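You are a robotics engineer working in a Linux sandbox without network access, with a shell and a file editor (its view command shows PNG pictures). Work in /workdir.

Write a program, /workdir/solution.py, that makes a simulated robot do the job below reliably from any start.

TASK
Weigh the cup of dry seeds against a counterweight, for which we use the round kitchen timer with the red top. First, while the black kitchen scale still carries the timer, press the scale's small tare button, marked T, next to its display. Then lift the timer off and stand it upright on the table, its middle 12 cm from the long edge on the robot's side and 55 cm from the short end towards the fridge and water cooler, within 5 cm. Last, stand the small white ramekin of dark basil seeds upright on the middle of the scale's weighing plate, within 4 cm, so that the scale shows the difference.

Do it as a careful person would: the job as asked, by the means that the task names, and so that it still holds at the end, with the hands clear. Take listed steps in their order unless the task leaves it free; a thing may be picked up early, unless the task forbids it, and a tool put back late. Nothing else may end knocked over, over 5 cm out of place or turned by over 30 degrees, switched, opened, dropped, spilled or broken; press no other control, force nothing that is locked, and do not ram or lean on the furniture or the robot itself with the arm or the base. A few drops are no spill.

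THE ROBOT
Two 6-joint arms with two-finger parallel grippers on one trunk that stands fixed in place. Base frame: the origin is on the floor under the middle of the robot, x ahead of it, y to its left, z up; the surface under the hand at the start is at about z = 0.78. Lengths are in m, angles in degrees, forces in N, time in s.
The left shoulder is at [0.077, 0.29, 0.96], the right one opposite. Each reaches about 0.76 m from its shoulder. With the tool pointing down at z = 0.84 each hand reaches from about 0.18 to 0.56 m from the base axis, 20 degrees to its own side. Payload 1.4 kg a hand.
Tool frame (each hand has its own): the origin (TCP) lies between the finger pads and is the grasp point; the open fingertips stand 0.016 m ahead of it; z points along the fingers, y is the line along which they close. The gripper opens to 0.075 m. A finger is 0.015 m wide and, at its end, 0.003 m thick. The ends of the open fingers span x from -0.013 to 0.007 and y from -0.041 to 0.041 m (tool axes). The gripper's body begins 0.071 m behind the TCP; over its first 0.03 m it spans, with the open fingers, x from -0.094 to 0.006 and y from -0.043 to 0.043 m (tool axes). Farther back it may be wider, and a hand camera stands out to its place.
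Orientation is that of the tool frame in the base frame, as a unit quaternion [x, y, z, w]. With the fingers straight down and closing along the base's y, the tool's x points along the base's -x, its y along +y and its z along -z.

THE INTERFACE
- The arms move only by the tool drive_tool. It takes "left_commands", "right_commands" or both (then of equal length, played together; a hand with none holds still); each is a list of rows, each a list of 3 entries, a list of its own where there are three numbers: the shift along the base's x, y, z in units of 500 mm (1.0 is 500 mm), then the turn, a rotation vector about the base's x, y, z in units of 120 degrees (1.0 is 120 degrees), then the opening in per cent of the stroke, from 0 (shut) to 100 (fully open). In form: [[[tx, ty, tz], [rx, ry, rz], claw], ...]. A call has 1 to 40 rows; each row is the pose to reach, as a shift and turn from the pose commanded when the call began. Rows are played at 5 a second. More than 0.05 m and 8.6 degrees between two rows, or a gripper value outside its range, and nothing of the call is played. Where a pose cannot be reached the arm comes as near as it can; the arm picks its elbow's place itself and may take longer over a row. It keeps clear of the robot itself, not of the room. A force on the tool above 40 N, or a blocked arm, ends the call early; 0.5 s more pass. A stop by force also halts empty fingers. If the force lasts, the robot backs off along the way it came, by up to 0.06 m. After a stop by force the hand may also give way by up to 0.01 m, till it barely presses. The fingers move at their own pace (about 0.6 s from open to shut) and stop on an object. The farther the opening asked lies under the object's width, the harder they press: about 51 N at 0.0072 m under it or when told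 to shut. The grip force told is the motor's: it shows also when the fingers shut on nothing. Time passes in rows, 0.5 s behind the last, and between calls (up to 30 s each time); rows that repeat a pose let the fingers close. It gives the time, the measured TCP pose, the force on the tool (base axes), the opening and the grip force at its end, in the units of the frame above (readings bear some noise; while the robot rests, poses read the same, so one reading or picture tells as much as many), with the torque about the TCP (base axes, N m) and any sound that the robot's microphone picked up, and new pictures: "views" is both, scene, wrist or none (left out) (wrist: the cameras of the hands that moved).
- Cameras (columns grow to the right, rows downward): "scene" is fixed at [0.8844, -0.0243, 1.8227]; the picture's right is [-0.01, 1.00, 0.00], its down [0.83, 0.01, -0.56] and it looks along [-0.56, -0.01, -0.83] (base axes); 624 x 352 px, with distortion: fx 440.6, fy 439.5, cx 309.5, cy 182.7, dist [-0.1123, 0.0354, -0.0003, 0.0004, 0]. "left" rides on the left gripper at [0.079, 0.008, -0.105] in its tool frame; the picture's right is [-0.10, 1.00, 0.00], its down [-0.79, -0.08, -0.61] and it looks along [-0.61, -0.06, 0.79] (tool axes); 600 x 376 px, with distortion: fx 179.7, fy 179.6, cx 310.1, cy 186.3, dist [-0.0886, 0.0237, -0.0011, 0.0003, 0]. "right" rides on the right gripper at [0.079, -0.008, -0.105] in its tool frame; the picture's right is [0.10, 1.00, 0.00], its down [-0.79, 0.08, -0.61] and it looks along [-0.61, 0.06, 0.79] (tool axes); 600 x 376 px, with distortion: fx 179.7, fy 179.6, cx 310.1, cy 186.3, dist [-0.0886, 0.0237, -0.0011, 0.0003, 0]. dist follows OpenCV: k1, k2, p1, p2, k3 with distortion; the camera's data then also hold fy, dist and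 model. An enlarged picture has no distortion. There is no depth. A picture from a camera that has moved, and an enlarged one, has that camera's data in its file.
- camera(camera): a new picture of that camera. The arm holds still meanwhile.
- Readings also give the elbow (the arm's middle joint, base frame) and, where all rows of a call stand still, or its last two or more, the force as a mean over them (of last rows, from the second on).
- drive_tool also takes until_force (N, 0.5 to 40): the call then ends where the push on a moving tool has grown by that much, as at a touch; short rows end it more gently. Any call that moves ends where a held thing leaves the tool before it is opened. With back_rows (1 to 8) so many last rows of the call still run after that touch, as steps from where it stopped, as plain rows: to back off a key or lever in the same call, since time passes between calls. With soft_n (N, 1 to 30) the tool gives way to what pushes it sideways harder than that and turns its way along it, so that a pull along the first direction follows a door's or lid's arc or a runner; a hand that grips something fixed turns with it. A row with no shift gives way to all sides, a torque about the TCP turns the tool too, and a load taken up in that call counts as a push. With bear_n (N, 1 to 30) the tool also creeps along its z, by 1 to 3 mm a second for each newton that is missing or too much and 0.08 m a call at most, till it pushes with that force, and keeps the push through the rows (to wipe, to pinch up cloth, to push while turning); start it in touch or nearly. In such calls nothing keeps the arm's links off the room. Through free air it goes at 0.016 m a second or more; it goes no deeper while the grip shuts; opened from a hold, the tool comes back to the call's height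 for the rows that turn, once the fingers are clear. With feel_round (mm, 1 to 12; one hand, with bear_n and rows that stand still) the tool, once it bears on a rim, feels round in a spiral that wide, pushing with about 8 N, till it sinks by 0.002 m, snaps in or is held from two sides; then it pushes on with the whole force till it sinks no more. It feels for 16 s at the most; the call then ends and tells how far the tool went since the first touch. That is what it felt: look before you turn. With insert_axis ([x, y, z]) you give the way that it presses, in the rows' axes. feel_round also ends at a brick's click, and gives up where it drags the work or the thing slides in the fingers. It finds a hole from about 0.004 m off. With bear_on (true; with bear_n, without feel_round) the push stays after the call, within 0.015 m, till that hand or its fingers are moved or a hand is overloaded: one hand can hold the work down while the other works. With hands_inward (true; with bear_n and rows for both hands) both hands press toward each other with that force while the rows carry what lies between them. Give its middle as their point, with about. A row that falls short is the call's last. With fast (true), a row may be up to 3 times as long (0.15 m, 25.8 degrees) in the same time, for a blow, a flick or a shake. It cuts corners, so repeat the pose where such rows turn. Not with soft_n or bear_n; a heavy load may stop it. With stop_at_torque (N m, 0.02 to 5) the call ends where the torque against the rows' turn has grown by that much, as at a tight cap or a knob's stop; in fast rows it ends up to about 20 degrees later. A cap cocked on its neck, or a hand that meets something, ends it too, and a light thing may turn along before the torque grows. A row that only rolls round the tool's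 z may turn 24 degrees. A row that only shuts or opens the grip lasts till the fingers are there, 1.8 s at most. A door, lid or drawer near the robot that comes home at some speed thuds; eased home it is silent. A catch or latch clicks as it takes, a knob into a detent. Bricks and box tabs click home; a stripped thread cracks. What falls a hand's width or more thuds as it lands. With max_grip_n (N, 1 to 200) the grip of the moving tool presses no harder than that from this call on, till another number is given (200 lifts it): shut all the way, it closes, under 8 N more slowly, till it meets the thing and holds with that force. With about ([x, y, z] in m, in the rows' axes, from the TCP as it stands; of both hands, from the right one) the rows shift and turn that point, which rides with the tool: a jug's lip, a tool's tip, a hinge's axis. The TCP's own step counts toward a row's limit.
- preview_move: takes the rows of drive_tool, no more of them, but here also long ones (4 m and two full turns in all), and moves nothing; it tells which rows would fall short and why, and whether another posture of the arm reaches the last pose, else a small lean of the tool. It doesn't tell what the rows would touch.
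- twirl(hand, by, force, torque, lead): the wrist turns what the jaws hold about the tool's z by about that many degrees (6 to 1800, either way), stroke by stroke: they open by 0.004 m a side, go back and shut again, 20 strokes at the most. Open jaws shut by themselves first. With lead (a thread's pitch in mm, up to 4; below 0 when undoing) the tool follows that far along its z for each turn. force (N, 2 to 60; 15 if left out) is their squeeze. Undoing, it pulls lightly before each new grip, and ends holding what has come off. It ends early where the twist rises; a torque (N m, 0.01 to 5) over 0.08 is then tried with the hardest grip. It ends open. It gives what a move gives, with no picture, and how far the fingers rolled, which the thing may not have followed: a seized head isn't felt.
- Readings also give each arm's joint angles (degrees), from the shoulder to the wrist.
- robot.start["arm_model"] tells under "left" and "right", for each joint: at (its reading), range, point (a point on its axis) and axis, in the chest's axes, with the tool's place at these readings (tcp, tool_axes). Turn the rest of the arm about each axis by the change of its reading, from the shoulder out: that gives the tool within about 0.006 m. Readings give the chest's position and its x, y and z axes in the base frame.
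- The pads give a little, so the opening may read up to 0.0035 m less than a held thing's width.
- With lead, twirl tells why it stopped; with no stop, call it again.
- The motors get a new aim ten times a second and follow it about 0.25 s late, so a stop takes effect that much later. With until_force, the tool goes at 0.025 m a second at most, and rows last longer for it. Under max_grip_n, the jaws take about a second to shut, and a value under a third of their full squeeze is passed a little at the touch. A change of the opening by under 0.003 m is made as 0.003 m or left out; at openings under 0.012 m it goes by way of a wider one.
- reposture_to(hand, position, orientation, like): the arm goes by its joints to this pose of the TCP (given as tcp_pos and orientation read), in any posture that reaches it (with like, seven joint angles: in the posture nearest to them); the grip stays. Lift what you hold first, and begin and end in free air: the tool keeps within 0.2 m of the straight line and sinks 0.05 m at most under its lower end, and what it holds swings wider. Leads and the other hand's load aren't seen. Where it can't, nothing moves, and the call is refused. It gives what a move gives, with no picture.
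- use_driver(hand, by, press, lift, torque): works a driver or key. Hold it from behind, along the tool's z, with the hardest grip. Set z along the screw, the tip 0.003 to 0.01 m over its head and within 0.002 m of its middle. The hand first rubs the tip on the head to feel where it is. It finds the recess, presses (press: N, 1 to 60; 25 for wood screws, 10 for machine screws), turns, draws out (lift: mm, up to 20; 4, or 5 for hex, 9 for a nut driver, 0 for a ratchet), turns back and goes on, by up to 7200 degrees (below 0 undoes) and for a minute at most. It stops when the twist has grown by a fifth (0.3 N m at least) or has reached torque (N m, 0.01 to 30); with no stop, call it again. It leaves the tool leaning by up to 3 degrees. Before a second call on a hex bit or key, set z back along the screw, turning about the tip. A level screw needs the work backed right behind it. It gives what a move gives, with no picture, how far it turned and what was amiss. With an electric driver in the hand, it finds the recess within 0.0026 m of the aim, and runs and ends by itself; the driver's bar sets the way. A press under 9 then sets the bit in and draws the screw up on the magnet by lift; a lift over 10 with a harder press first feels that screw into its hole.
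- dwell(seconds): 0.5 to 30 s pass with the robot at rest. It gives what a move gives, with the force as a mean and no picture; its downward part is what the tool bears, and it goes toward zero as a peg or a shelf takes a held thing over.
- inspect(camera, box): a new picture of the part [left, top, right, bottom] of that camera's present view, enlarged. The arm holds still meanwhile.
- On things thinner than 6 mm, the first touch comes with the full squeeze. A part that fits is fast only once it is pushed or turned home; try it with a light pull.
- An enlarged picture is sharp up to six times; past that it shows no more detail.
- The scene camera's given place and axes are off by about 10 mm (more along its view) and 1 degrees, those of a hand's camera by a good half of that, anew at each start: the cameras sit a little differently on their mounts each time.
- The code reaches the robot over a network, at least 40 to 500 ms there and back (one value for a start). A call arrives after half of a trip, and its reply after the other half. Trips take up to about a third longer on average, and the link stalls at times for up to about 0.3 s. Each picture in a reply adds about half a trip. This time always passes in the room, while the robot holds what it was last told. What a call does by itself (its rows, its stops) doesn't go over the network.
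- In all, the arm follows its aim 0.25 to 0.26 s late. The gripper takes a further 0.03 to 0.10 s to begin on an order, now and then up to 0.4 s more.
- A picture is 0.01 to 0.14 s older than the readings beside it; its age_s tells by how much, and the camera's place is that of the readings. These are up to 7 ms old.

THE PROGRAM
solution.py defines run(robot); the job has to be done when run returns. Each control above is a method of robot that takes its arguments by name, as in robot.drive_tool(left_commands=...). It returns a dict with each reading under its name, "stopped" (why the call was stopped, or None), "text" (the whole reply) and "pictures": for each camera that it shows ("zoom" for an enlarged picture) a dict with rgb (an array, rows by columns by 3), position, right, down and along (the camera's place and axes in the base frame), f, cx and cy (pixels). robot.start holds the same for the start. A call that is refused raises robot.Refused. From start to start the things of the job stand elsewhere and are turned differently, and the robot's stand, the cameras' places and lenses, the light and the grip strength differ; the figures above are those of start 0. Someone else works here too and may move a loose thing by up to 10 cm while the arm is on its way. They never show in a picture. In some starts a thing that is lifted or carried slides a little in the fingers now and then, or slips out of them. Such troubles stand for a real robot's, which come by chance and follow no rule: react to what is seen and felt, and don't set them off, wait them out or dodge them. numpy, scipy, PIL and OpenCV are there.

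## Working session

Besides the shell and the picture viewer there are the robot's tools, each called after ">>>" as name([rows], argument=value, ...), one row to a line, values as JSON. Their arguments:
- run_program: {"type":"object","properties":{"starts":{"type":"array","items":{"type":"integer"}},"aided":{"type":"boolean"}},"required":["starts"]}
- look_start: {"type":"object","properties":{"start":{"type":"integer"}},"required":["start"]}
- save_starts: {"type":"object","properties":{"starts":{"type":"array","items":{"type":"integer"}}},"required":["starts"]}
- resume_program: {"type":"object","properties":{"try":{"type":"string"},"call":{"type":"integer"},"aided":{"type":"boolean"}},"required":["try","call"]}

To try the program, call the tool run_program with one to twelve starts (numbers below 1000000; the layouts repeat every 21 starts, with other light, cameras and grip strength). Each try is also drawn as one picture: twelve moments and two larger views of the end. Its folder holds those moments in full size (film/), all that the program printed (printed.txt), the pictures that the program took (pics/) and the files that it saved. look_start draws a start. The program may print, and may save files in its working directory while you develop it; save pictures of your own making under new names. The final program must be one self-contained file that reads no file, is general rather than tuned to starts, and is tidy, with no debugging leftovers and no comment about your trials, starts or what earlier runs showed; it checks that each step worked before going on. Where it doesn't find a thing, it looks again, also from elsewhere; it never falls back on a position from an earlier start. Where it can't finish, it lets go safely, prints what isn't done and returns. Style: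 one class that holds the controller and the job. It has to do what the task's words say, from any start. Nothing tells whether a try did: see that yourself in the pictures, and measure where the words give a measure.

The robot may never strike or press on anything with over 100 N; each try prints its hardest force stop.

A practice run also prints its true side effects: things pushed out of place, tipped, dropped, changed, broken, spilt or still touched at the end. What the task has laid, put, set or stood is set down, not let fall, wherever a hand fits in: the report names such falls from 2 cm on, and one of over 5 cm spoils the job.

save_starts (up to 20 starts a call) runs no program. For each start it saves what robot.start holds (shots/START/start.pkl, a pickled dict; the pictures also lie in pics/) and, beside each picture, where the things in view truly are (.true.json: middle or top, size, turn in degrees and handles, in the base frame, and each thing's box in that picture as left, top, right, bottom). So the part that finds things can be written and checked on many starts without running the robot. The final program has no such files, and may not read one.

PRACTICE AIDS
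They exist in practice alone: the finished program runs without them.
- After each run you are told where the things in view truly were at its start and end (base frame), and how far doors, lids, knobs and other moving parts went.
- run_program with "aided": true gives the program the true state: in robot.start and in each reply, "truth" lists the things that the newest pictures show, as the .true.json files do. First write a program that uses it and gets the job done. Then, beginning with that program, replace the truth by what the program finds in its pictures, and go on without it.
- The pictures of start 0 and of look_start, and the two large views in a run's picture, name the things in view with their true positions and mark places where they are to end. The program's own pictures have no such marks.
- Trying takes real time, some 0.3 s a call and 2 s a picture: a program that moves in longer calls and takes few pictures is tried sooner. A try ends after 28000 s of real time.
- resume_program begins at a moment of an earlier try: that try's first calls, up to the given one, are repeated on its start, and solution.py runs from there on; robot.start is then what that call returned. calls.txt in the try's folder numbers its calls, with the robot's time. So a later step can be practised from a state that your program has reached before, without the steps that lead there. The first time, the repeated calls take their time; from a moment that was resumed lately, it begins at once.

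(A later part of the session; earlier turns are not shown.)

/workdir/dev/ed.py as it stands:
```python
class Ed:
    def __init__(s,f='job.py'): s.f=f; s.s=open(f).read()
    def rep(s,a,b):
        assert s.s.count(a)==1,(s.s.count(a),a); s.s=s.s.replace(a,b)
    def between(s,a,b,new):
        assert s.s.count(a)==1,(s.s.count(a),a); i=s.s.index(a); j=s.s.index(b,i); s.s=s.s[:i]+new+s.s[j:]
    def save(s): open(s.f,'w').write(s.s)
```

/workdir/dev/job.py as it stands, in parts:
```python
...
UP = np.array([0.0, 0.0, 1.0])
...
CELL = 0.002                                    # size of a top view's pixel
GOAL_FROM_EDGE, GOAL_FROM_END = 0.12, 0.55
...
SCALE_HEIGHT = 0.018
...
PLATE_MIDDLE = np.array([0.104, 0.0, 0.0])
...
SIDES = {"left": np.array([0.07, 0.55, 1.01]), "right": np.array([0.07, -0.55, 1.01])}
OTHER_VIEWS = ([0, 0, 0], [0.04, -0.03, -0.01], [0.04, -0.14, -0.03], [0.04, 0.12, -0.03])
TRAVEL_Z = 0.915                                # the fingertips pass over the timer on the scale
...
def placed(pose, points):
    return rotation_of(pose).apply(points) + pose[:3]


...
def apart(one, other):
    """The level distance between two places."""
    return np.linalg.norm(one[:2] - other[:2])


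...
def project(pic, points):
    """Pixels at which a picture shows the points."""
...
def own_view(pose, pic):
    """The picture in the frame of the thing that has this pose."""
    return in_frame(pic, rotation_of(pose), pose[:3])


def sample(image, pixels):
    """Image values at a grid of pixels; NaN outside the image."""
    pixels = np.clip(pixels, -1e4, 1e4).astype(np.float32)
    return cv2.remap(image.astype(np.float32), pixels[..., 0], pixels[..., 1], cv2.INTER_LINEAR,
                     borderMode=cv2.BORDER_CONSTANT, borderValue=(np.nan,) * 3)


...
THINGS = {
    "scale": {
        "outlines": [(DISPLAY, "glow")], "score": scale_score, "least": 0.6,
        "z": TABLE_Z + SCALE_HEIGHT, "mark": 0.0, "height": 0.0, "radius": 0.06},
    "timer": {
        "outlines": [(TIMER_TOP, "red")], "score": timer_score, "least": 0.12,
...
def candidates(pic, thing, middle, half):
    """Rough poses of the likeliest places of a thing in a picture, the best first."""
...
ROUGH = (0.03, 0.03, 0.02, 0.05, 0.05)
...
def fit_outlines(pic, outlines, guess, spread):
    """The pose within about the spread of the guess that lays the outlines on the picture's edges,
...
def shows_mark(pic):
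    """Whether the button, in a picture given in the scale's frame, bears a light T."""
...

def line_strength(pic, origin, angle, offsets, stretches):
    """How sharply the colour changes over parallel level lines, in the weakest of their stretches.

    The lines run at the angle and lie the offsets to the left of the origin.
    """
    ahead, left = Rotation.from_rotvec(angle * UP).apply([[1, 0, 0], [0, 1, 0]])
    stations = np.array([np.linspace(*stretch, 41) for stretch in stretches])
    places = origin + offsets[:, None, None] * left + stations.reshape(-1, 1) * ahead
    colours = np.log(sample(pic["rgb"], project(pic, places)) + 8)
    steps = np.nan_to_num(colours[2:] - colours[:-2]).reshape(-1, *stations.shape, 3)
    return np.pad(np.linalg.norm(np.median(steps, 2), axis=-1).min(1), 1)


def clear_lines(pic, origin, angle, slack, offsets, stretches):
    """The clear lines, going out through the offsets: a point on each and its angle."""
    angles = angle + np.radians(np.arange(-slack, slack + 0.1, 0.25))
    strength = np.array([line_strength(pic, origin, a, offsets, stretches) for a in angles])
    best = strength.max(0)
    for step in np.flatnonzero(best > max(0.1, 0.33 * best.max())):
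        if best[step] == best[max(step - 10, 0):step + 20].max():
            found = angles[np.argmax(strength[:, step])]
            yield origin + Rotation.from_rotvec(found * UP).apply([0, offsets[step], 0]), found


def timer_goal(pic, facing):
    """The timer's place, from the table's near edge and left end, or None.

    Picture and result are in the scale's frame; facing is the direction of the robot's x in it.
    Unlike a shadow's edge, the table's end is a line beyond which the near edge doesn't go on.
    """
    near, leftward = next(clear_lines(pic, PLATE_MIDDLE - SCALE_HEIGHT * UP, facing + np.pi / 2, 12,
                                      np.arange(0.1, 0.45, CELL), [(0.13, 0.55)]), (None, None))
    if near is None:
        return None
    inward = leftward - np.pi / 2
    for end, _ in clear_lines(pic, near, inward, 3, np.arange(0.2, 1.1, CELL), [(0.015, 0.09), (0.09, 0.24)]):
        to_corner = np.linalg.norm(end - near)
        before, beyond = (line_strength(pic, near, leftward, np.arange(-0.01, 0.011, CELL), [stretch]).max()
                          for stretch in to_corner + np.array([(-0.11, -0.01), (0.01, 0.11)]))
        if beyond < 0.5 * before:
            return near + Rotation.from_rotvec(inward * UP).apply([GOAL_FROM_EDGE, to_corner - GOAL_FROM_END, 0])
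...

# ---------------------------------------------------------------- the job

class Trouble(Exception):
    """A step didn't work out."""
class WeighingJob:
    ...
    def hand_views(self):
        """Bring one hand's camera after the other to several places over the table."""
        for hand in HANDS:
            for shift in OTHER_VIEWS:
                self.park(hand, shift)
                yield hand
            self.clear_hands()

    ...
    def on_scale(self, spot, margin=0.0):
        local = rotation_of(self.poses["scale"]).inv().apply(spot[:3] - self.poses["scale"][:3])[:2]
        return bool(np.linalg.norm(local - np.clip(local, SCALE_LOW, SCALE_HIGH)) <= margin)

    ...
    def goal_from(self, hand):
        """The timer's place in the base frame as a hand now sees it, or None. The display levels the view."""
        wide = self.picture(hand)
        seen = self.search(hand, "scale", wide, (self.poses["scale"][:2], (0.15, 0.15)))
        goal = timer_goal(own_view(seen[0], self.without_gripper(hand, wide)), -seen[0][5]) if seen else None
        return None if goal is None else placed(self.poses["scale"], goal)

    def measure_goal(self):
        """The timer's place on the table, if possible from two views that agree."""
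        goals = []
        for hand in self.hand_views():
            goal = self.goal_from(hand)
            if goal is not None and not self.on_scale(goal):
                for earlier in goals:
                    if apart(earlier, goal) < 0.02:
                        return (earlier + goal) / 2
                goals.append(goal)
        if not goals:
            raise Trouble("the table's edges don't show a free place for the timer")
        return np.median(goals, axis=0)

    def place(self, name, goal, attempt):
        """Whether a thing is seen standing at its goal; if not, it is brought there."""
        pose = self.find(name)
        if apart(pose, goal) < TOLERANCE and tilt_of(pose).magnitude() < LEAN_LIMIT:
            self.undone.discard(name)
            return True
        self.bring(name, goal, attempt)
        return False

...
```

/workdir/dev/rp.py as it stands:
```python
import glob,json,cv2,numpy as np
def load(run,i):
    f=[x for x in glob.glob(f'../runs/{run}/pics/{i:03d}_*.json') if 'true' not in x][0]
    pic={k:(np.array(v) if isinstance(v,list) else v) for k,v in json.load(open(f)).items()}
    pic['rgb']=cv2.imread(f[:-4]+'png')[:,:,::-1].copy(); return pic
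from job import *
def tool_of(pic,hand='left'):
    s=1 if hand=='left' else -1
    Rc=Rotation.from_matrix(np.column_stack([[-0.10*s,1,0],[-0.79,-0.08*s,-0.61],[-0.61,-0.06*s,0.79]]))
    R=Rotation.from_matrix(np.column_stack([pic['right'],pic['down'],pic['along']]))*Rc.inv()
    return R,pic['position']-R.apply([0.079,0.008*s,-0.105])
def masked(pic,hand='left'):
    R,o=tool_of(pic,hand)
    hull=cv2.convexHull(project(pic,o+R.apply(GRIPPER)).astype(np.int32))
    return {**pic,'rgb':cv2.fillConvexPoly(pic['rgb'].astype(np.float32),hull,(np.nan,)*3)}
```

```bash
cd /workdir/dev && python3 - <<'E'
from ed import Ed
e=Ed()
e.between('''def line_strength(''','''# ---------------------------------------------------------------- the job''','''def line_strength(pic, origin, angle, offsets, stretches):
    """How sharply the colour changes over parallel level lines, in the weakest of their stretches.

    The lines run at the angle and lie the offsets to the left of the origin. A gradual change, as at
    the edge of a shadow, cancels out.
    """
    ahead, left = Rotation.from_rotvec(angle * UP).apply([[1, 0, 0], [0, 1, 0]])
    stations = np.array([np.linspace(*stretch, 41) for stretch in stretches])
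    places = origin + offsets[:, None, None] * left + stations.reshape(-1, 1) * ahead
    colours = np.log(sample(pic["rgb"], project(pic, places)) + 8)
    steps = colours[2:] - colours[:-2]
    steps = np.nan_to_num(steps[4:-4] - (steps[:-8] + steps[8:]) / 2).reshape(-1, *stations.shape, 3)
    return np.pad(np.linalg.norm(np.median(steps, 2), axis=-1).min(1), 5)


def first_edge(pic, origin, angle, slack, offsets, stretches, share):
    """The first clear line, going out through the offsets: a point on it and its angle, or None.

    A clear line has at least the given share of the strongest one's strength.
    """
    angles = angle + np.radians(np.arange(-slack, slack + 0.1, 0.25))
    strength = np.array([line_strength(pic, origin, a, offsets, stretches) for a in angles])
    clear = np.flatnonzero(strength.max(0) > max(0.1, share * strength.max()))
    if not len(clear):
        return None
    strength = strength[:, :clear[0] + 20]
    turn, step = np.unravel_index(np.argmax(strength), strength.shape)
    return origin + Rotation.from_rotvec(angles[turn] * UP).apply([0, offsets[step], 0]), angles[turn]


def timer_goal(pic, facing):
    """The timer's place, from the table's near edge and left end, or None.

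    Picture and result are in the scale's frame; facing is the direction of the robot's x in it.
    """
    near = first_edge(pic, PLATE_MIDDLE - SCALE_HEIGHT * UP, facing + np.pi / 2, 12,
                      np.arange(0.1, 0.45, CELL), [(0.13, 0.55)], 0.33)
    if near is None:
        return None
    inward = near[1] - np.pi / 2
    end = first_edge(pic, near[0], inward, 3, np.arange(0.2, 1.1, CELL), [(0.015, 0.09), (0.09, 0.24)], 0.8)
    if end is None:
        return None
    to_corner = np.linalg.norm(end[0] - near[0])
    return near[0] + Rotation.from_rotvec(inward * UP).apply([GOAL_FROM_EDGE, to_corner - GOAL_FROM_END, 0])


''')
e.rep('''OTHER_VIEWS = ([0, 0, 0], [0.04, -0.03, -0.01], [0.04, -0.14, -0.03], [0.04, 0.12, -0.03])''',
'''OTHER_VIEWS = ([0, 0, 0], [0.04, -0.03, -0.01], [0.01, -0.07, -0.01], [0.04, -0.14, -0.03], [0.03, 0.03, -0.01],
               [0.04, 0.12, -0.03])''')
e.between('''    def measure_goal(self):''','''    def place(self''','''    def measure_goal(self):
        """The timer's place on the table, from two views that agree or from the only one that shows it."""
        goals = []
        for hand in self.hand_views():
            goal = self.goal_from(hand)
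            if goal is not None and not self.on_scale(goal, THINGS["timer"]["radius"]):
                for earlier in goals:
                    if apart(earlier, goal) < 0.02:
                        return (earlier + goal) / 2
                goals.append(goal)
        if len(goals) != 1:
            raise Trouble("the table's edges don't show one free place for the timer")
        return goals[0]

''')
e.save()
E
cat > goal5.py <<'E'
import pickle
from rp import *
V=pickle.load(open('goalviews.pkl','rb')); E=[]
for run,w,pose in V:
    g=timer_goal(own_view(pose,masked(load(run,int(w)))),-pose[5])
    if g is None or apart(g,np.array([.076,.19]))>0.02: print(run,w,g)
    else: E.append((g[:2]-[.076,.19])*1000)
E=np.array(E); print(len(E),E.mean(0),E.std(0),E.min(0),E.max(0))
E
python3 goal5.py; cat > scale5.py <<'E'
import pickle,glob,numpy as np,job,job_v5
from multiprocessing import Pool
def one(run):
    out=[]
    log,fits=pickle.load(open(run+'/log.pkl','rb'))
    for f in [f for f in fits if f[1]=='scale'][:12]:
        i,nm,pic,guess,spread,v,q,line=f
        p,s=job.fit_outlines(pic,job.THINGS['scale']['outlines'],guess,spread)
        mark=lambda p:any(job.shows_mark(job.own_view(x,pic)) for x in (p,p+[0,0,0,0,0,np.pi]))
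        out.append((run[-14:],line[:30],round(q,2),round(s,2),mark(v),mark(p),(job.placed(p,job.BUTTON)-job.placed(v,job.BUTTON))*1000))
    return out
if __name__=='__main__':
    res=sum(Pool(2).map(one,sorted(glob.glob('../runs/01[0135]*'))),[])
    good=[r for r in res if r[4] and r[5]]; d=np.array([r[6] for r in good])
    print(len(res),len(good),'shift',d.mean(0).round(2),np.percentile(np.linalg.norm(d,axis=1),[50,90,99,100]).round(2),'q',np.percentile([r[2] for r in good],[0,2,10]),np.percentile([r[3] for r in good],[0,2,10]))
    for r in res:
        if r[4]!=r[5] or (r[5] and (r[3]<0.9 or np.linalg.norm(r[6])>3)): print(r[:6],r[6].round(1))
E
time python3 scale5.py; python3 - <<'E'
from rp import *
run='016_start2113'; wide=load(run,23)
c=list(candidates(wide,THINGS['scale'],(0.3,0.02),(0.15,0.15))); close=load(run,24)
pose,q=fit_outlines(close,THINGS['scale']['outlines'],c[0],np.r_[ROUGH,0.2]); print(pose.round(3),q,shows_mark(own_view(pose,close)))
E
```

```text
009_start5 061 None
016_start2117 058 None
117 [-5.49254811 -4.49500867] [1.29378878 3.38852016] [ -9.06765575 -12.9668338 ] [-2.63282576  3.88088336]
286 286 shift [-0.17  0.   -0.64] [0.61 2.04 2.91 3.42] q [0.97 1.   1.  ] [0.97 1.   1.  ]
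('/010_start1006', '10 scene find', np.float64(1.0), np.float64(1.0), True, True) [-0.4 -2.1 -2.4]
('/010_start1006', '14 scene tare', np.float64(1.0), np.float64(1.0), True, True) [-0.4 -2.2 -2.6]
('/011_start1012', '14 scene tare', np.float64(1.0), np.float64(1.0), True, True) [-1.2  1.7 -2.2]
[ 0.296  0.048  0.806  0.08   0.002 -0.048] 1.0000000000000002 True
real	0m7.140s
user	0m11.762s
sys	0m1.454s
```

```bash
cd /workdir && cat dev/job.py dev/footer.py > solution.py
```

```text
(no output)
```

>>> run_program(starts=[2113,2117,3003,3004,3005,3006,3007,3008,3009,3010,3011,3012], aided=true)

```text
start 2113: the program ran to its end; ended at 158 s after 126 calls; force stops 0; side effects: none; picture: runs/017_start2113/film.png
truly, at the start (base frame, m): kitchen scale tare button middle [0.299, -0.035, 0.799], slid to -0.0 (shut 0.0, open 0.002); kitchen timer middle [0.403, 0.02, 0.815], turned -90.0 degrees; table front strip top [0.375, 0.0, 0.78], turned -90.0 degrees; ramekin middle [0.468, -0.248, 0.803], turned 7.0 degrees; kitchen scale pan top [0.403, 0.02, 0.798], turned -90.0 degrees; dial middle [0.403, 0.02, 0.846], turned to 0.0 degrees (shut 0.0, open 355.0); kitchen scale middle [0.385, 0.02, 0.789], turned -90.0 degrees; artificial flower bunch middle [0.644, -0.193, 0.877], turned -90.0 degrees; woven flower basket middle [0.657, -0.185, 0.826], turned -90.0 degrees; clear plastic tub middle [0.65, 0.0, 0.812], turned -88.0 degrees; coconut jelly middle [0.649, 0.0, 0.79]
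truly, at the end (base frame, m): kitchen scale tare button middle [0.299, -0.035, 0.799], slid to -0.0 (shut 0.0, open 0.002); kitchen timer middle [0.384, 0.2, 0.797], turned -70.0 degrees; table front strip top [0.375, 0.0, 0.78], turned -90.0 degrees; ramekin middle [0.407, 0.024, 0.821], turned 39.0 degrees; kitchen scale pan top [0.403, 0.02, 0.798], turned -90.0 degrees
truly, parts that move: kitchen scale tare button slides from 0 (shut) to 2 (open) mm: -0 at the start, -0 to -0 on the way, -0 at the end; dial turns from 0 (shut) to 355 (open) degrees: 0 at the start, 0 to 0.2 on the way, 0.2 at the end
Done: the scale is tared, the timer stands at its place and the ramekin on the plate.

start 2117: the program ran to its end; ended at 171 s after 124 calls; force stops 0; side effects: none; picture: runs/017_start2117/film.png
truly, at the start (base frame, m): kitchen scale tare button middle [0.299, -0.085, 0.799], slid to -0.0 (shut 0.0, open 0.002); kitchen timer middle [0.403, -0.03, 0.815], turned -90.0 degrees; table front strip top [0.375, -0.05, 0.78], turned -90.0 degrees; ramekin middle [0.381, -0.187, 0.803], turned 9.0 degrees; dial middle [0.403, -0.03, 0.846], turned to 0.0 degrees (shut 0.0, open 355.0); kitchen scale middle [0.385, -0.03, 0.789], turned -90.0 degrees; artificial flower bunch middle [0.644, -0.243, 0.877], turned -90.0 degrees
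truly, at the end (base frame, m): kitchen scale tare button middle [0.299, -0.085, 0.799], slid to -0.0 (shut 0.0, open 0.002); kitchen timer middle [0.365, 0.142, 0.797], turned -73.0 degrees; table front strip top [0.375, -0.05, 0.78], turned -90.0 degrees; ramekin middle [0.41, -0.031, 0.821], turned 20.0 degrees; kitchen scale pan top [0.403, -0.03, 0.798], turned -90.0 degrees
truly, parts that move: kitchen scale tare button slides from 0 (shut) to 2 (open) mm: -0 at the start, -0 to 0.7 on the way, -0 at the end; dial turns from 0 (shut) to 355 (open) degrees: 0 at the start, 0 to 0 on the way, 0 at the end
Done: the scale is tared, the timer stands at its place and the ramekin on the plate.

start 3003: the program ran to its end; ended at 163 s after 131 calls; force stops 0; side effects: none; picture: runs/017_start3003/film.png
truly, at the start (base frame, m): kitchen scale tare button middle [0.299, -0.035, 0.799], slid to -0.0 (shut 0.0, open 0.002); kitchen timer middle [0.403, 0.02, 0.815], turned -90.0 degrees; table front strip top [0.375, 0.0, 0.78], turned -90.0 degrees; ramekin middle [0.358, -0.145, 0.803], turned 94.0 degrees; kitchen scale pan top [0.403, 0.02, 0.798], turned -90.0 degrees; dial middle [0.403, 0.02, 0.846], turned to 0.0 degrees (shut 0.0, open 355.0); kitchen scale middle [0.385, 0.02, 0.789], turned -90.0 degrees; artificial flower bunch middle [0.644, -0.193, 0.877], turned -90.0 degrees; woven flower basket middle [0.657, -0.185, 0.826], turned -90.0 degrees; clear plastic tub middle [0.65, 0.0, 0.812], turned -88.0 degrees; coconut jelly middle [0.649, 0.0, 0.79]
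truly, at the end (base frame, m): kitchen scale tare button middle [0.299, -0.035, 0.799], slid to -0.0 (shut 0.0, open 0.002); kitchen timer middle [0.368, 0.198, 0.797], turned -68.0 degrees; table front strip top [0.375, 0.0, 0.78], turned -90.0 degrees; ramekin middle [0.407, 0.026, 0.821], turned 102.0 degrees; kitchen scale pan top [0.403, 0.02, 0.798], turned -90.0 degrees
truly, parts that move: kitchen scale tare button slides from 0 (shut) to 2 (open) mm: -0 at the start, -0 to 1.1 on the way, -0 at the end; dial turns from 0 (shut) to 355 (open) degrees: 0 at the start, 0 to 0 on the way, 0 at the end
Done: the scale is tared, the timer stands at its place and the ramekin on the plate.

start 3004: the program ran to its end; ended at 177 s after 138 calls; force stops 0; side effects: none; picture: runs/017_start3004/film.png
truly, at the start (base frame, m): kitchen scale tare button middle [0.349, -0.035, 0.799], slid to -0.0 (shut 0.0, open 0.002); kitchen timer middle [0.453, 0.02, 0.815], turned -90.0 degrees; table front strip top [0.425, 0.0, 0.78], turned -90.0 degrees; ramekin middle [0.448, -0.242, 0.803], turned 60.0 degrees; kitchen scale pan top [0.453, 0.02, 0.798], turned -90.0 degrees; dial middle [0.453, 0.02, 0.846], turned to 0.0 degrees (shut 0.0, open 355.0); kitchen scale middle [0.435, 0.02, 0.789], turned -90.0 degrees; artificial flower bunch middle [0.694, -0.193, 0.877], turned -90.0 degrees; woven flower basket middle [0.707, -0.185, 0.826], turned -90.0 degrees
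truly, at the end (base frame, m): kitchen scale tare button middle [0.349, -0.035, 0.799], slid to -0.0 (shut 0.0, open 0.002); kitchen timer middle [0.427, 0.203, 0.797], turned -69.0 degrees; table front strip top [0.425, 0.0, 0.78], turned -90.0 degrees; ramekin middle [0.454, 0.034, 0.821], turned 91.0 degrees; kitchen scale pan top [0.453, 0.02, 0.798], turned -90.0 degrees
truly, parts that move: kitchen scale tare button slides from 0 (shut) to 2 (open) mm: -0 at the start, -0 to 1.1 on the way, -0 at the end; dial turns from 0 (shut) to 355 (open) degrees: 0 at the start, 0 to 0 on the way, 0 at the end
Done: the scale is tared, the timer stands at its place and the ramekin on the plate.

start 3005: the program ran to its end; ended at 174 s after 138 calls; force stops 0; side effects: none; picture: runs/017_start3005/film.png
truly, at the start (base frame, m): kitchen scale tare button middle [0.299, -0.135, 0.799], slid to -0.0 (shut 0.0, open 0.002); kitchen timer middle [0.403, -0.08, 0.815], turned -90.0 degrees; table front strip top [0.375, -0.1, 0.78], turned -90.0 degrees; ramekin middle [0.435, -0.321, 0.803], turned -87.0 degrees; kitchen scale pan top [0.403, -0.08, 0.798], turned -90.0 degrees; dial middle [0.403, -0.08, 0.846], turned to 0.0 degrees (shut 0.0, open 355.0); kitchen scale middle [0.385, -0.08, 0.789], turned -90.0 degrees; artificial flower bunch middle [0.644, -0.293, 0.877], turned -90.0 degrees; woven flower basket middle [0.657, -0.285, 0.826], turned -90.0 degrees; clear plastic tub middle [0.65, -0.1, 0.812], turned -88.0 degrees; coconut jelly middle [0.649, -0.1, 0.79]; spoon middle [0.62, -0.52, 0.789], turned -4.0 degrees
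truly, at the end (base frame, m): kitchen scale tare button middle [0.299, -0.135, 0.799], slid to -0.0 (shut 0.0, open 0.002); kitchen timer middle [0.372, 0.098, 0.797], turned -79.0 degrees; table front strip top [0.375, -0.1, 0.78], turned -90.0 degrees; ramekin middle [0.409, -0.085, 0.821], turned -55.0 degrees; kitchen scale pan top [0.403, -0.08, 0.798], turned -90.0 degrees
truly, parts that move: kitchen scale tare button slides from 0 (shut) to 2 (open) mm: -0 at the start, -0 to 0.7 on the way, -0 at the end; dial turns from 0 (shut) to 355 (open) degrees: 0 at the start, 0 to 0 on the way, 0 at the end
Done: the scale is tared, the timer stands at its place and the ramekin on the plate.

start 3006: the program ran to its end; ended at 166 s after 137 calls; force stops 0; side effects: none; picture: runs/017_start3006/film.png
truly, at the start (base frame, m): kitchen scale tare button middle [0.299, -0.085, 0.799], slid to -0.0 (shut 0.0, open 0.002); kitchen timer middle [0.403, -0.03, 0.815], turned -90.0 degrees; table front strip top [0.375, -0.05, 0.78], turned -90.0 degrees; ramekin middle [0.447, -0.234, 0.803], turned -24.0 degrees; kitchen scale pan top [0.403, -0.03, 0.798], turned -90.0 degrees; dial middle [0.403, -0.03, 0.846], turned to 0.0 degrees (shut 0.0, open 355.0); kitchen scale middle [0.385, -0.03, 0.789], turned -90.0 degrees; artificial flower bunch middle [0.644, -0.243, 0.877], turned -90.0 degrees; woven flower basket middle [0.657, -0.235, 0.826], turned -90.0 degrees; clear plastic tub middle [0.65, -0.05, 0.812], turned -88.0 degrees; coconut jelly middle [0.649, -0.05, 0.79]
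truly, at the end (base frame, m): kitchen scale tare button middle [0.299, -0.085, 0.799], slid to -0.0 (shut 0.0, open 0.002); kitchen timer middle [0.378, 0.136, 0.797], turned -73.0 degrees; table front strip top [0.375, -0.05, 0.78], turned -90.0 degrees; ramekin middle [0.411, -0.038, 0.821], turned -3.0 degrees; kitchen scale pan top [0.403, -0.03, 0.798], turned -90.0 degrees
truly, parts that move: kitchen scale tare button slides from 0 (shut) to 2 (open) mm: -0 at the start, -0 to 1.4 on the way, -0 at the end; dial turns from 0 (shut) to 355 (open) degrees: 0 at the start, 0 to 0 on the way, 0 at the end
Done: the scale is tared, the timer stands at its place and the ramekin on the plate.

start 3007: the program ran to its end; ended at 160 s after 135 calls; force stops 0; side effects: none; picture: runs/017_start3007/film.png
truly, at the start (base frame, m): kitchen scale tare button middle [0.399, -0.035, 0.799], slid to -0.0 (shut 0.0, open 0.002); kitchen timer middle [0.503, 0.02, 0.815], turned -90.0 degrees; table front strip top [0.475, 0.0, 0.78], turned -90.0 degrees; ramekin middle [0.41, -0.161, 0.803], turned -121.0 degrees; kitchen scale pan top [0.503, 0.02, 0.798], turned -90.0 degrees; dial middle [0.503, 0.02, 0.846], turned to 0.0 degrees (shut 0.0, open 355.0); kitchen scale middle [0.485, 0.02, 0.789], turned -90.0 degrees
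truly, at the end (base frame, m): kitchen scale tare button middle [0.399, -0.035, 0.799], slid to -0.0 (shut 0.0, open 0.002); kitchen timer middle [0.472, 0.199, 0.797], turned -71.0 degrees; table front strip top [0.475, 0.0, 0.78], turned -90.0 degrees; ramekin middle [0.507, 0.034, 0.821], turned -111.0 degrees; kitchen scale pan top [0.503, 0.02, 0.798], turned -90.0 degrees
truly, parts that move: kitchen scale tare button slides from 0 (shut) to 2 (open) mm: -0 at the start, -0 to -0 on the way, -0 at the end; dial turns from 0 (shut) to 355 (open) degrees: 0 at the start, 0 to 0 on the way, 0 at the end
Done: the scale is tared, the timer stands at its place and the ramekin on the plate.

start 3008: the program ran to its end; ended at 197 s after 148 calls; force stops 0; side effects: none; picture: runs/017_start3008/film.png
truly, at the start (base frame, m): kitchen scale tare button middle [0.399, -0.085, 0.799], slid to -0.0 (shut 0.0, open 0.002); kitchen timer middle [0.503, -0.03, 0.815], turned -90.0 degrees; table front strip top [0.475, -0.05, 0.78], turned -90.0 degrees; ramekin middle [0.448, -0.268, 0.803], turned -14.0 degrees; kitchen scale pan top [0.503, -0.03, 0.798], turned -90.0 degrees; dial middle [0.503, -0.03, 0.846], turned to 0.0 degrees (shut 0.0, open 355.0); kitchen scale middle [0.485, -0.03, 0.789], turned -90.0 degrees; artificial flower bunch middle [0.744, -0.243, 0.877], turned -90.0 degrees
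truly, at the end (base frame, m): kitchen scale tare button middle [0.399, -0.085, 0.799], slid to -0.0 (shut 0.0, open 0.002); kitchen timer middle [0.473, 0.157, 0.797], turned -69.0 degrees; table front strip top [0.475, -0.05, 0.78], turned -90.0 degrees; ramekin middle [0.514, -0.033, 0.821], turned 9.0 degrees; kitchen scale pan top [0.503, -0.03, 0.798], turned -90.0 degrees
truly, parts that move: kitchen scale tare button slides from 0 (shut) to 2 (open) mm: -0 at the start, -0 to 1.1 on the way, -0 at the end; dial turns from 0 (shut) to 355 (open) degrees: 0 at the start, 0 to 0 on the way, 0 at the end
Looking again: the timer isn't where it was.
Done: the scale is tared, the timer stands at its place and the ramekin on the plate.

start 3009: the program ran to its end; ended at 152 s after 131 calls; force stops 0; side effects: none; picture: runs/017_start3009/film.png
truly, at the start (base frame, m): kitchen scale tare button middle [0.299, -0.085, 0.799], slid to -0.0 (shut 0.0, open 0.002); kitchen timer middle [0.403, -0.03, 0.815], turned -90.0 degrees; table front strip top [0.375, -0.05, 0.78], turned -90.0 degrees; ramekin middle [0.452, -0.285, 0.803], turned -77.0 degrees; kitchen scale pan top [0.403, -0.03, 0.798], turned -90.0 degrees; dial middle [0.403, -0.03, 0.846], turned to 0.0 degrees (shut 0.0, open 355.0); kitchen scale middle [0.385, -0.03, 0.789], turned -90.0 degrees; artificial flower bunch middle [0.644, -0.243, 0.877], turned -90.0 degrees; woven flower basket middle [0.657, -0.235, 0.826], turned -90.0 degrees; clear plastic tub middle [0.65, -0.05, 0.812], turned -88.0 degrees; coconut jelly middle [0.649, -0.05, 0.79]
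truly, at the end (base frame, m): kitchen scale tare button middle [0.299, -0.085, 0.799], slid to -0.0 (shut 0.0, open 0.002); kitchen timer middle [0.37, 0.148, 0.797], turned -73.0 degrees; table front strip top [0.375, -0.05, 0.78], turned -90.0 degrees; ramekin middle [0.403, -0.026, 0.821], turned -43.0 degrees; kitchen scale pan top [0.403, -0.03, 0.798], turned -90.0 degrees
truly, parts that move: kitchen scale tare button slides from 0 (shut) to 2 (open) mm: -0 at the start, -0 to 0.5 on the way, -0 at the end; dial turns from 0 (shut) to 355 (open) degrees: 0 at the start, 0 to 0 on the way, 0 at the end
Done: the scale is tared, the timer stands at its place and the ramekin on the plate.

start 3010: the program ran to its end; ended at 214 s after 140 calls; force stops 0; side effects: none; picture: runs/017_start3010/film.png
truly, at the start (base frame, m): kitchen scale tare button middle [0.349, -0.085, 0.799], slid to -0.0 (shut 0.0, open 0.002); kitchen timer middle [0.453, -0.03, 0.815], turned -90.0 degrees; table front strip top [0.425, -0.05, 0.78], turned -90.0 degrees; ramekin middle [0.544, -0.268, 0.803], turned 5.0 degrees; kitchen scale pan top [0.453, -0.03, 0.798], turned -90.0 degrees; dial middle [0.453, -0.03, 0.846], turned to 0.0 degrees (shut 0.0, open 355.0); kitchen scale middle [0.435, -0.03, 0.789], turned -90.0 degrees; artificial flower bunch middle [0.694, -0.243, 0.877], turned -90.0 degrees
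truly, at the end (base frame, m): kitchen scale tare button middle [0.349, -0.085, 0.799], slid to -0.0 (shut 0.0, open 0.002); kitchen timer middle [0.418, 0.148, 0.797], turned -72.0 degrees; table front strip top [0.425, -0.05, 0.78], turned -90.0 degrees; ramekin middle [0.459, -0.041, 0.821], turned 31.0 degrees; kitchen scale pan top [0.453, -0.03, 0.798], turned -90.0 degrees
truly, parts that move: kitchen scale tare button slides from 0 (shut) to 2 (open) mm: -0 at the start, -0 to 0.2 on the way, -0 at the end; dial turns from 0 (shut) to 355 (open) degrees: 0 at the start, 0 to 0 on the way, 0 at the end
Done: the scale is tared, the timer stands at its place and the ramekin on the plate.

start 3011: the program ran to its end; ended at 212 s after 146 calls; force stops 0; side effects: none; picture: runs/017_start3011/film.png
truly, at the start (base frame, m): kitchen scale tare button middle [0.349, -0.085, 0.799], slid to -0.0 (shut 0.0, open 0.002); kitchen timer middle [0.453, -0.03, 0.815], turned -90.0 degrees; table front strip top [0.425, -0.05, 0.78], turned -90.0 degrees; ramekin middle [0.489, -0.253, 0.803], turned 75.0 degrees; kitchen scale pan top [0.453, -0.03, 0.798], turned -90.0 degrees; dial middle [0.453, -0.03, 0.846], turned to 0.0 degrees (shut 0.0, open 355.0); kitchen scale middle [0.435, -0.03, 0.789], turned -90.0 degrees; artificial flower bunch middle [0.694, -0.243, 0.877], turned -90.0 degrees
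truly, at the end (base frame, m): kitchen scale tare button middle [0.349, -0.085, 0.799], slid to -0.0 (shut 0.0, open 0.002); kitchen timer middle [0.43, 0.145, 0.797], turned -64.0 degrees; table front strip top [0.425, -0.05, 0.78], turned -90.0 degrees; ramekin middle [0.464, -0.017, 0.821], turned 101.0 degrees; kitchen scale pan top [0.453, -0.03, 0.798], turned -90.0 degrees
truly, parts that move: kitchen scale tare button slides from 0 (shut) to 2 (open) mm: -0 at the start, -0 to 0.8 on the way, -0 at the end; dial turns from 0 (shut) to 355 (open) degrees: 0 at the start, 0 to 0.1 on the way, 0.1 at the end
Looking again: the timer isn't where it was.
Done: the scale is tared, the timer stands at its place and the ramekin on the plate.

start 3012: the program ran to its end; ended at 144 s after 122 calls; force stops 0; side effects: none; picture: runs/017_start3012/film.png
truly, at the start (base frame, m): kitchen scale tare button middle [0.299, -0.085, 0.799], slid to -0.0 (shut 0.0, open 0.002); kitchen timer middle [0.403, -0.03, 0.815], turned -90.0 degrees; table front strip top [0.375, -0.05, 0.78], turned -90.0 degrees; ramekin middle [0.372, -0.2, 0.803], turned -148.0 degrees; kitchen scale pan top [0.403, -0.03, 0.798], turned -90.0 degrees; dial middle [0.403, -0.03, 0.846], turned to 0.0 degrees (shut 0.0, open 355.0); kitchen scale middle [0.385, -0.03, 0.789], turned -90.0 degrees; artificial flower bunch middle [0.644, -0.243, 0.877], turned -90.0 degrees; clear plastic tub middle [0.65, -0.05, 0.812], turned -88.0 degrees; woven flower basket middle [0.657, -0.235, 0.826], turned -90.0 degrees; coconut jelly middle [0.649, -0.05, 0.79]; glass mug middle [0.612, 0.382, 0.846], turned 110.0 degrees
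truly, at the end (base frame, m): kitchen scale tare button middle [0.299, -0.085, 0.799], slid to -0.0 (shut 0.0, open 0.002); kitchen timer middle [0.375, 0.147, 0.797], turned -71.0 degrees; table front strip top [0.375, -0.05, 0.78], turned -90.0 degrees; ramekin middle [0.407, -0.018, 0.821], turned -134.0 degrees; kitchen scale pan top [0.403, -0.03, 0.798], turned -90.0 degrees
truly, parts that move: kitchen scale tare button slides from 0 (shut) to 2 (open) mm: -0 at the start, -0 to 1 on the way, -0 at the end; dial turns from 0 (shut) to 355 (open) degrees: 0 at the start, 0 to 0 on the way, 0 at the end
Done: the scale is tared, the timer stands at its place and the ramekin on the plate.
```

```bash
cd /workdir; ls; ls runs | tail -30; cat dev/disp.py
```

```text
dev
pics
runs
shots
solution.py
start0
view_all.py
014_start2106
014_start2107
014_start2108
015_start20
015_start2103
015_start2107
016_start2109
016_start2110
016_start2111
016_start2112
016_start2113
016_start2114
016_start2115
016_start2116
016_start2117
016_start2118
016_start2119
016_start2120
017_start2113
017_start2117
017_start3003
017_start3004
017_start3005
017_start3006
017_start3007
017_start3008
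017_start3009
017_start3010
017_start3011
017_start3012
import sys,glob,json,cv2,numpy as np
from job import *
rows=[]
for run in sys.argv[1:]:
    tiles=[]; prev=None
    for f in sorted(glob.glob(run+'/pics/*.json')):
        if 'true' in f: continue
        if 'zoom' not in f: prev=f; continue
        if 'scene' not in prev: continue
        pic={k:(np.array(v) if isinstance(v,list) else v) for k,v in json.load(open(f)).items()}
        pic['rgb']=cv2.imread(f[:-4]+'png')[:,:,::-1]
        h,w=pic['rgb'].shape[:2]
        ray=pic['along']+pic['right']*(w/2-pic['cx'])/pic['f']+pic['down']*(h/2-pic['cy'])/pic['f']
        p=pic['position']+ray*(0.798-pic['position'][2])/ray[2]
        if not tiles: p0=p
        if apart(p,p0)>0.025: continue
        t=np.nan_to_num(top_view(pic,0.798,p0[:2],(0.026,0.075),0.0008)[0])[::-1,::-1].astype(np.uint8)[:64,:186].copy()
        cv2.putText(t,f.split('/')[-1][:3],(2,10),0,0.35,(255,255,0),1); tiles.append(t)
    tiles=tiles[:1]+tiles[-5:] if len(tiles)>6 else tiles
    lab=np.zeros((64,70,3),np.uint8); cv2.putText(lab,run.split('start')[-1],(2,35),0,0.6,(255,255,255),1)
    rows.append(np.hstack([lab]+tiles+[np.zeros_like(tiles[0])]*(6-len(tiles))))
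cv2.imwrite('a.png',np.vstack(rows)[:,:,::-1])
```

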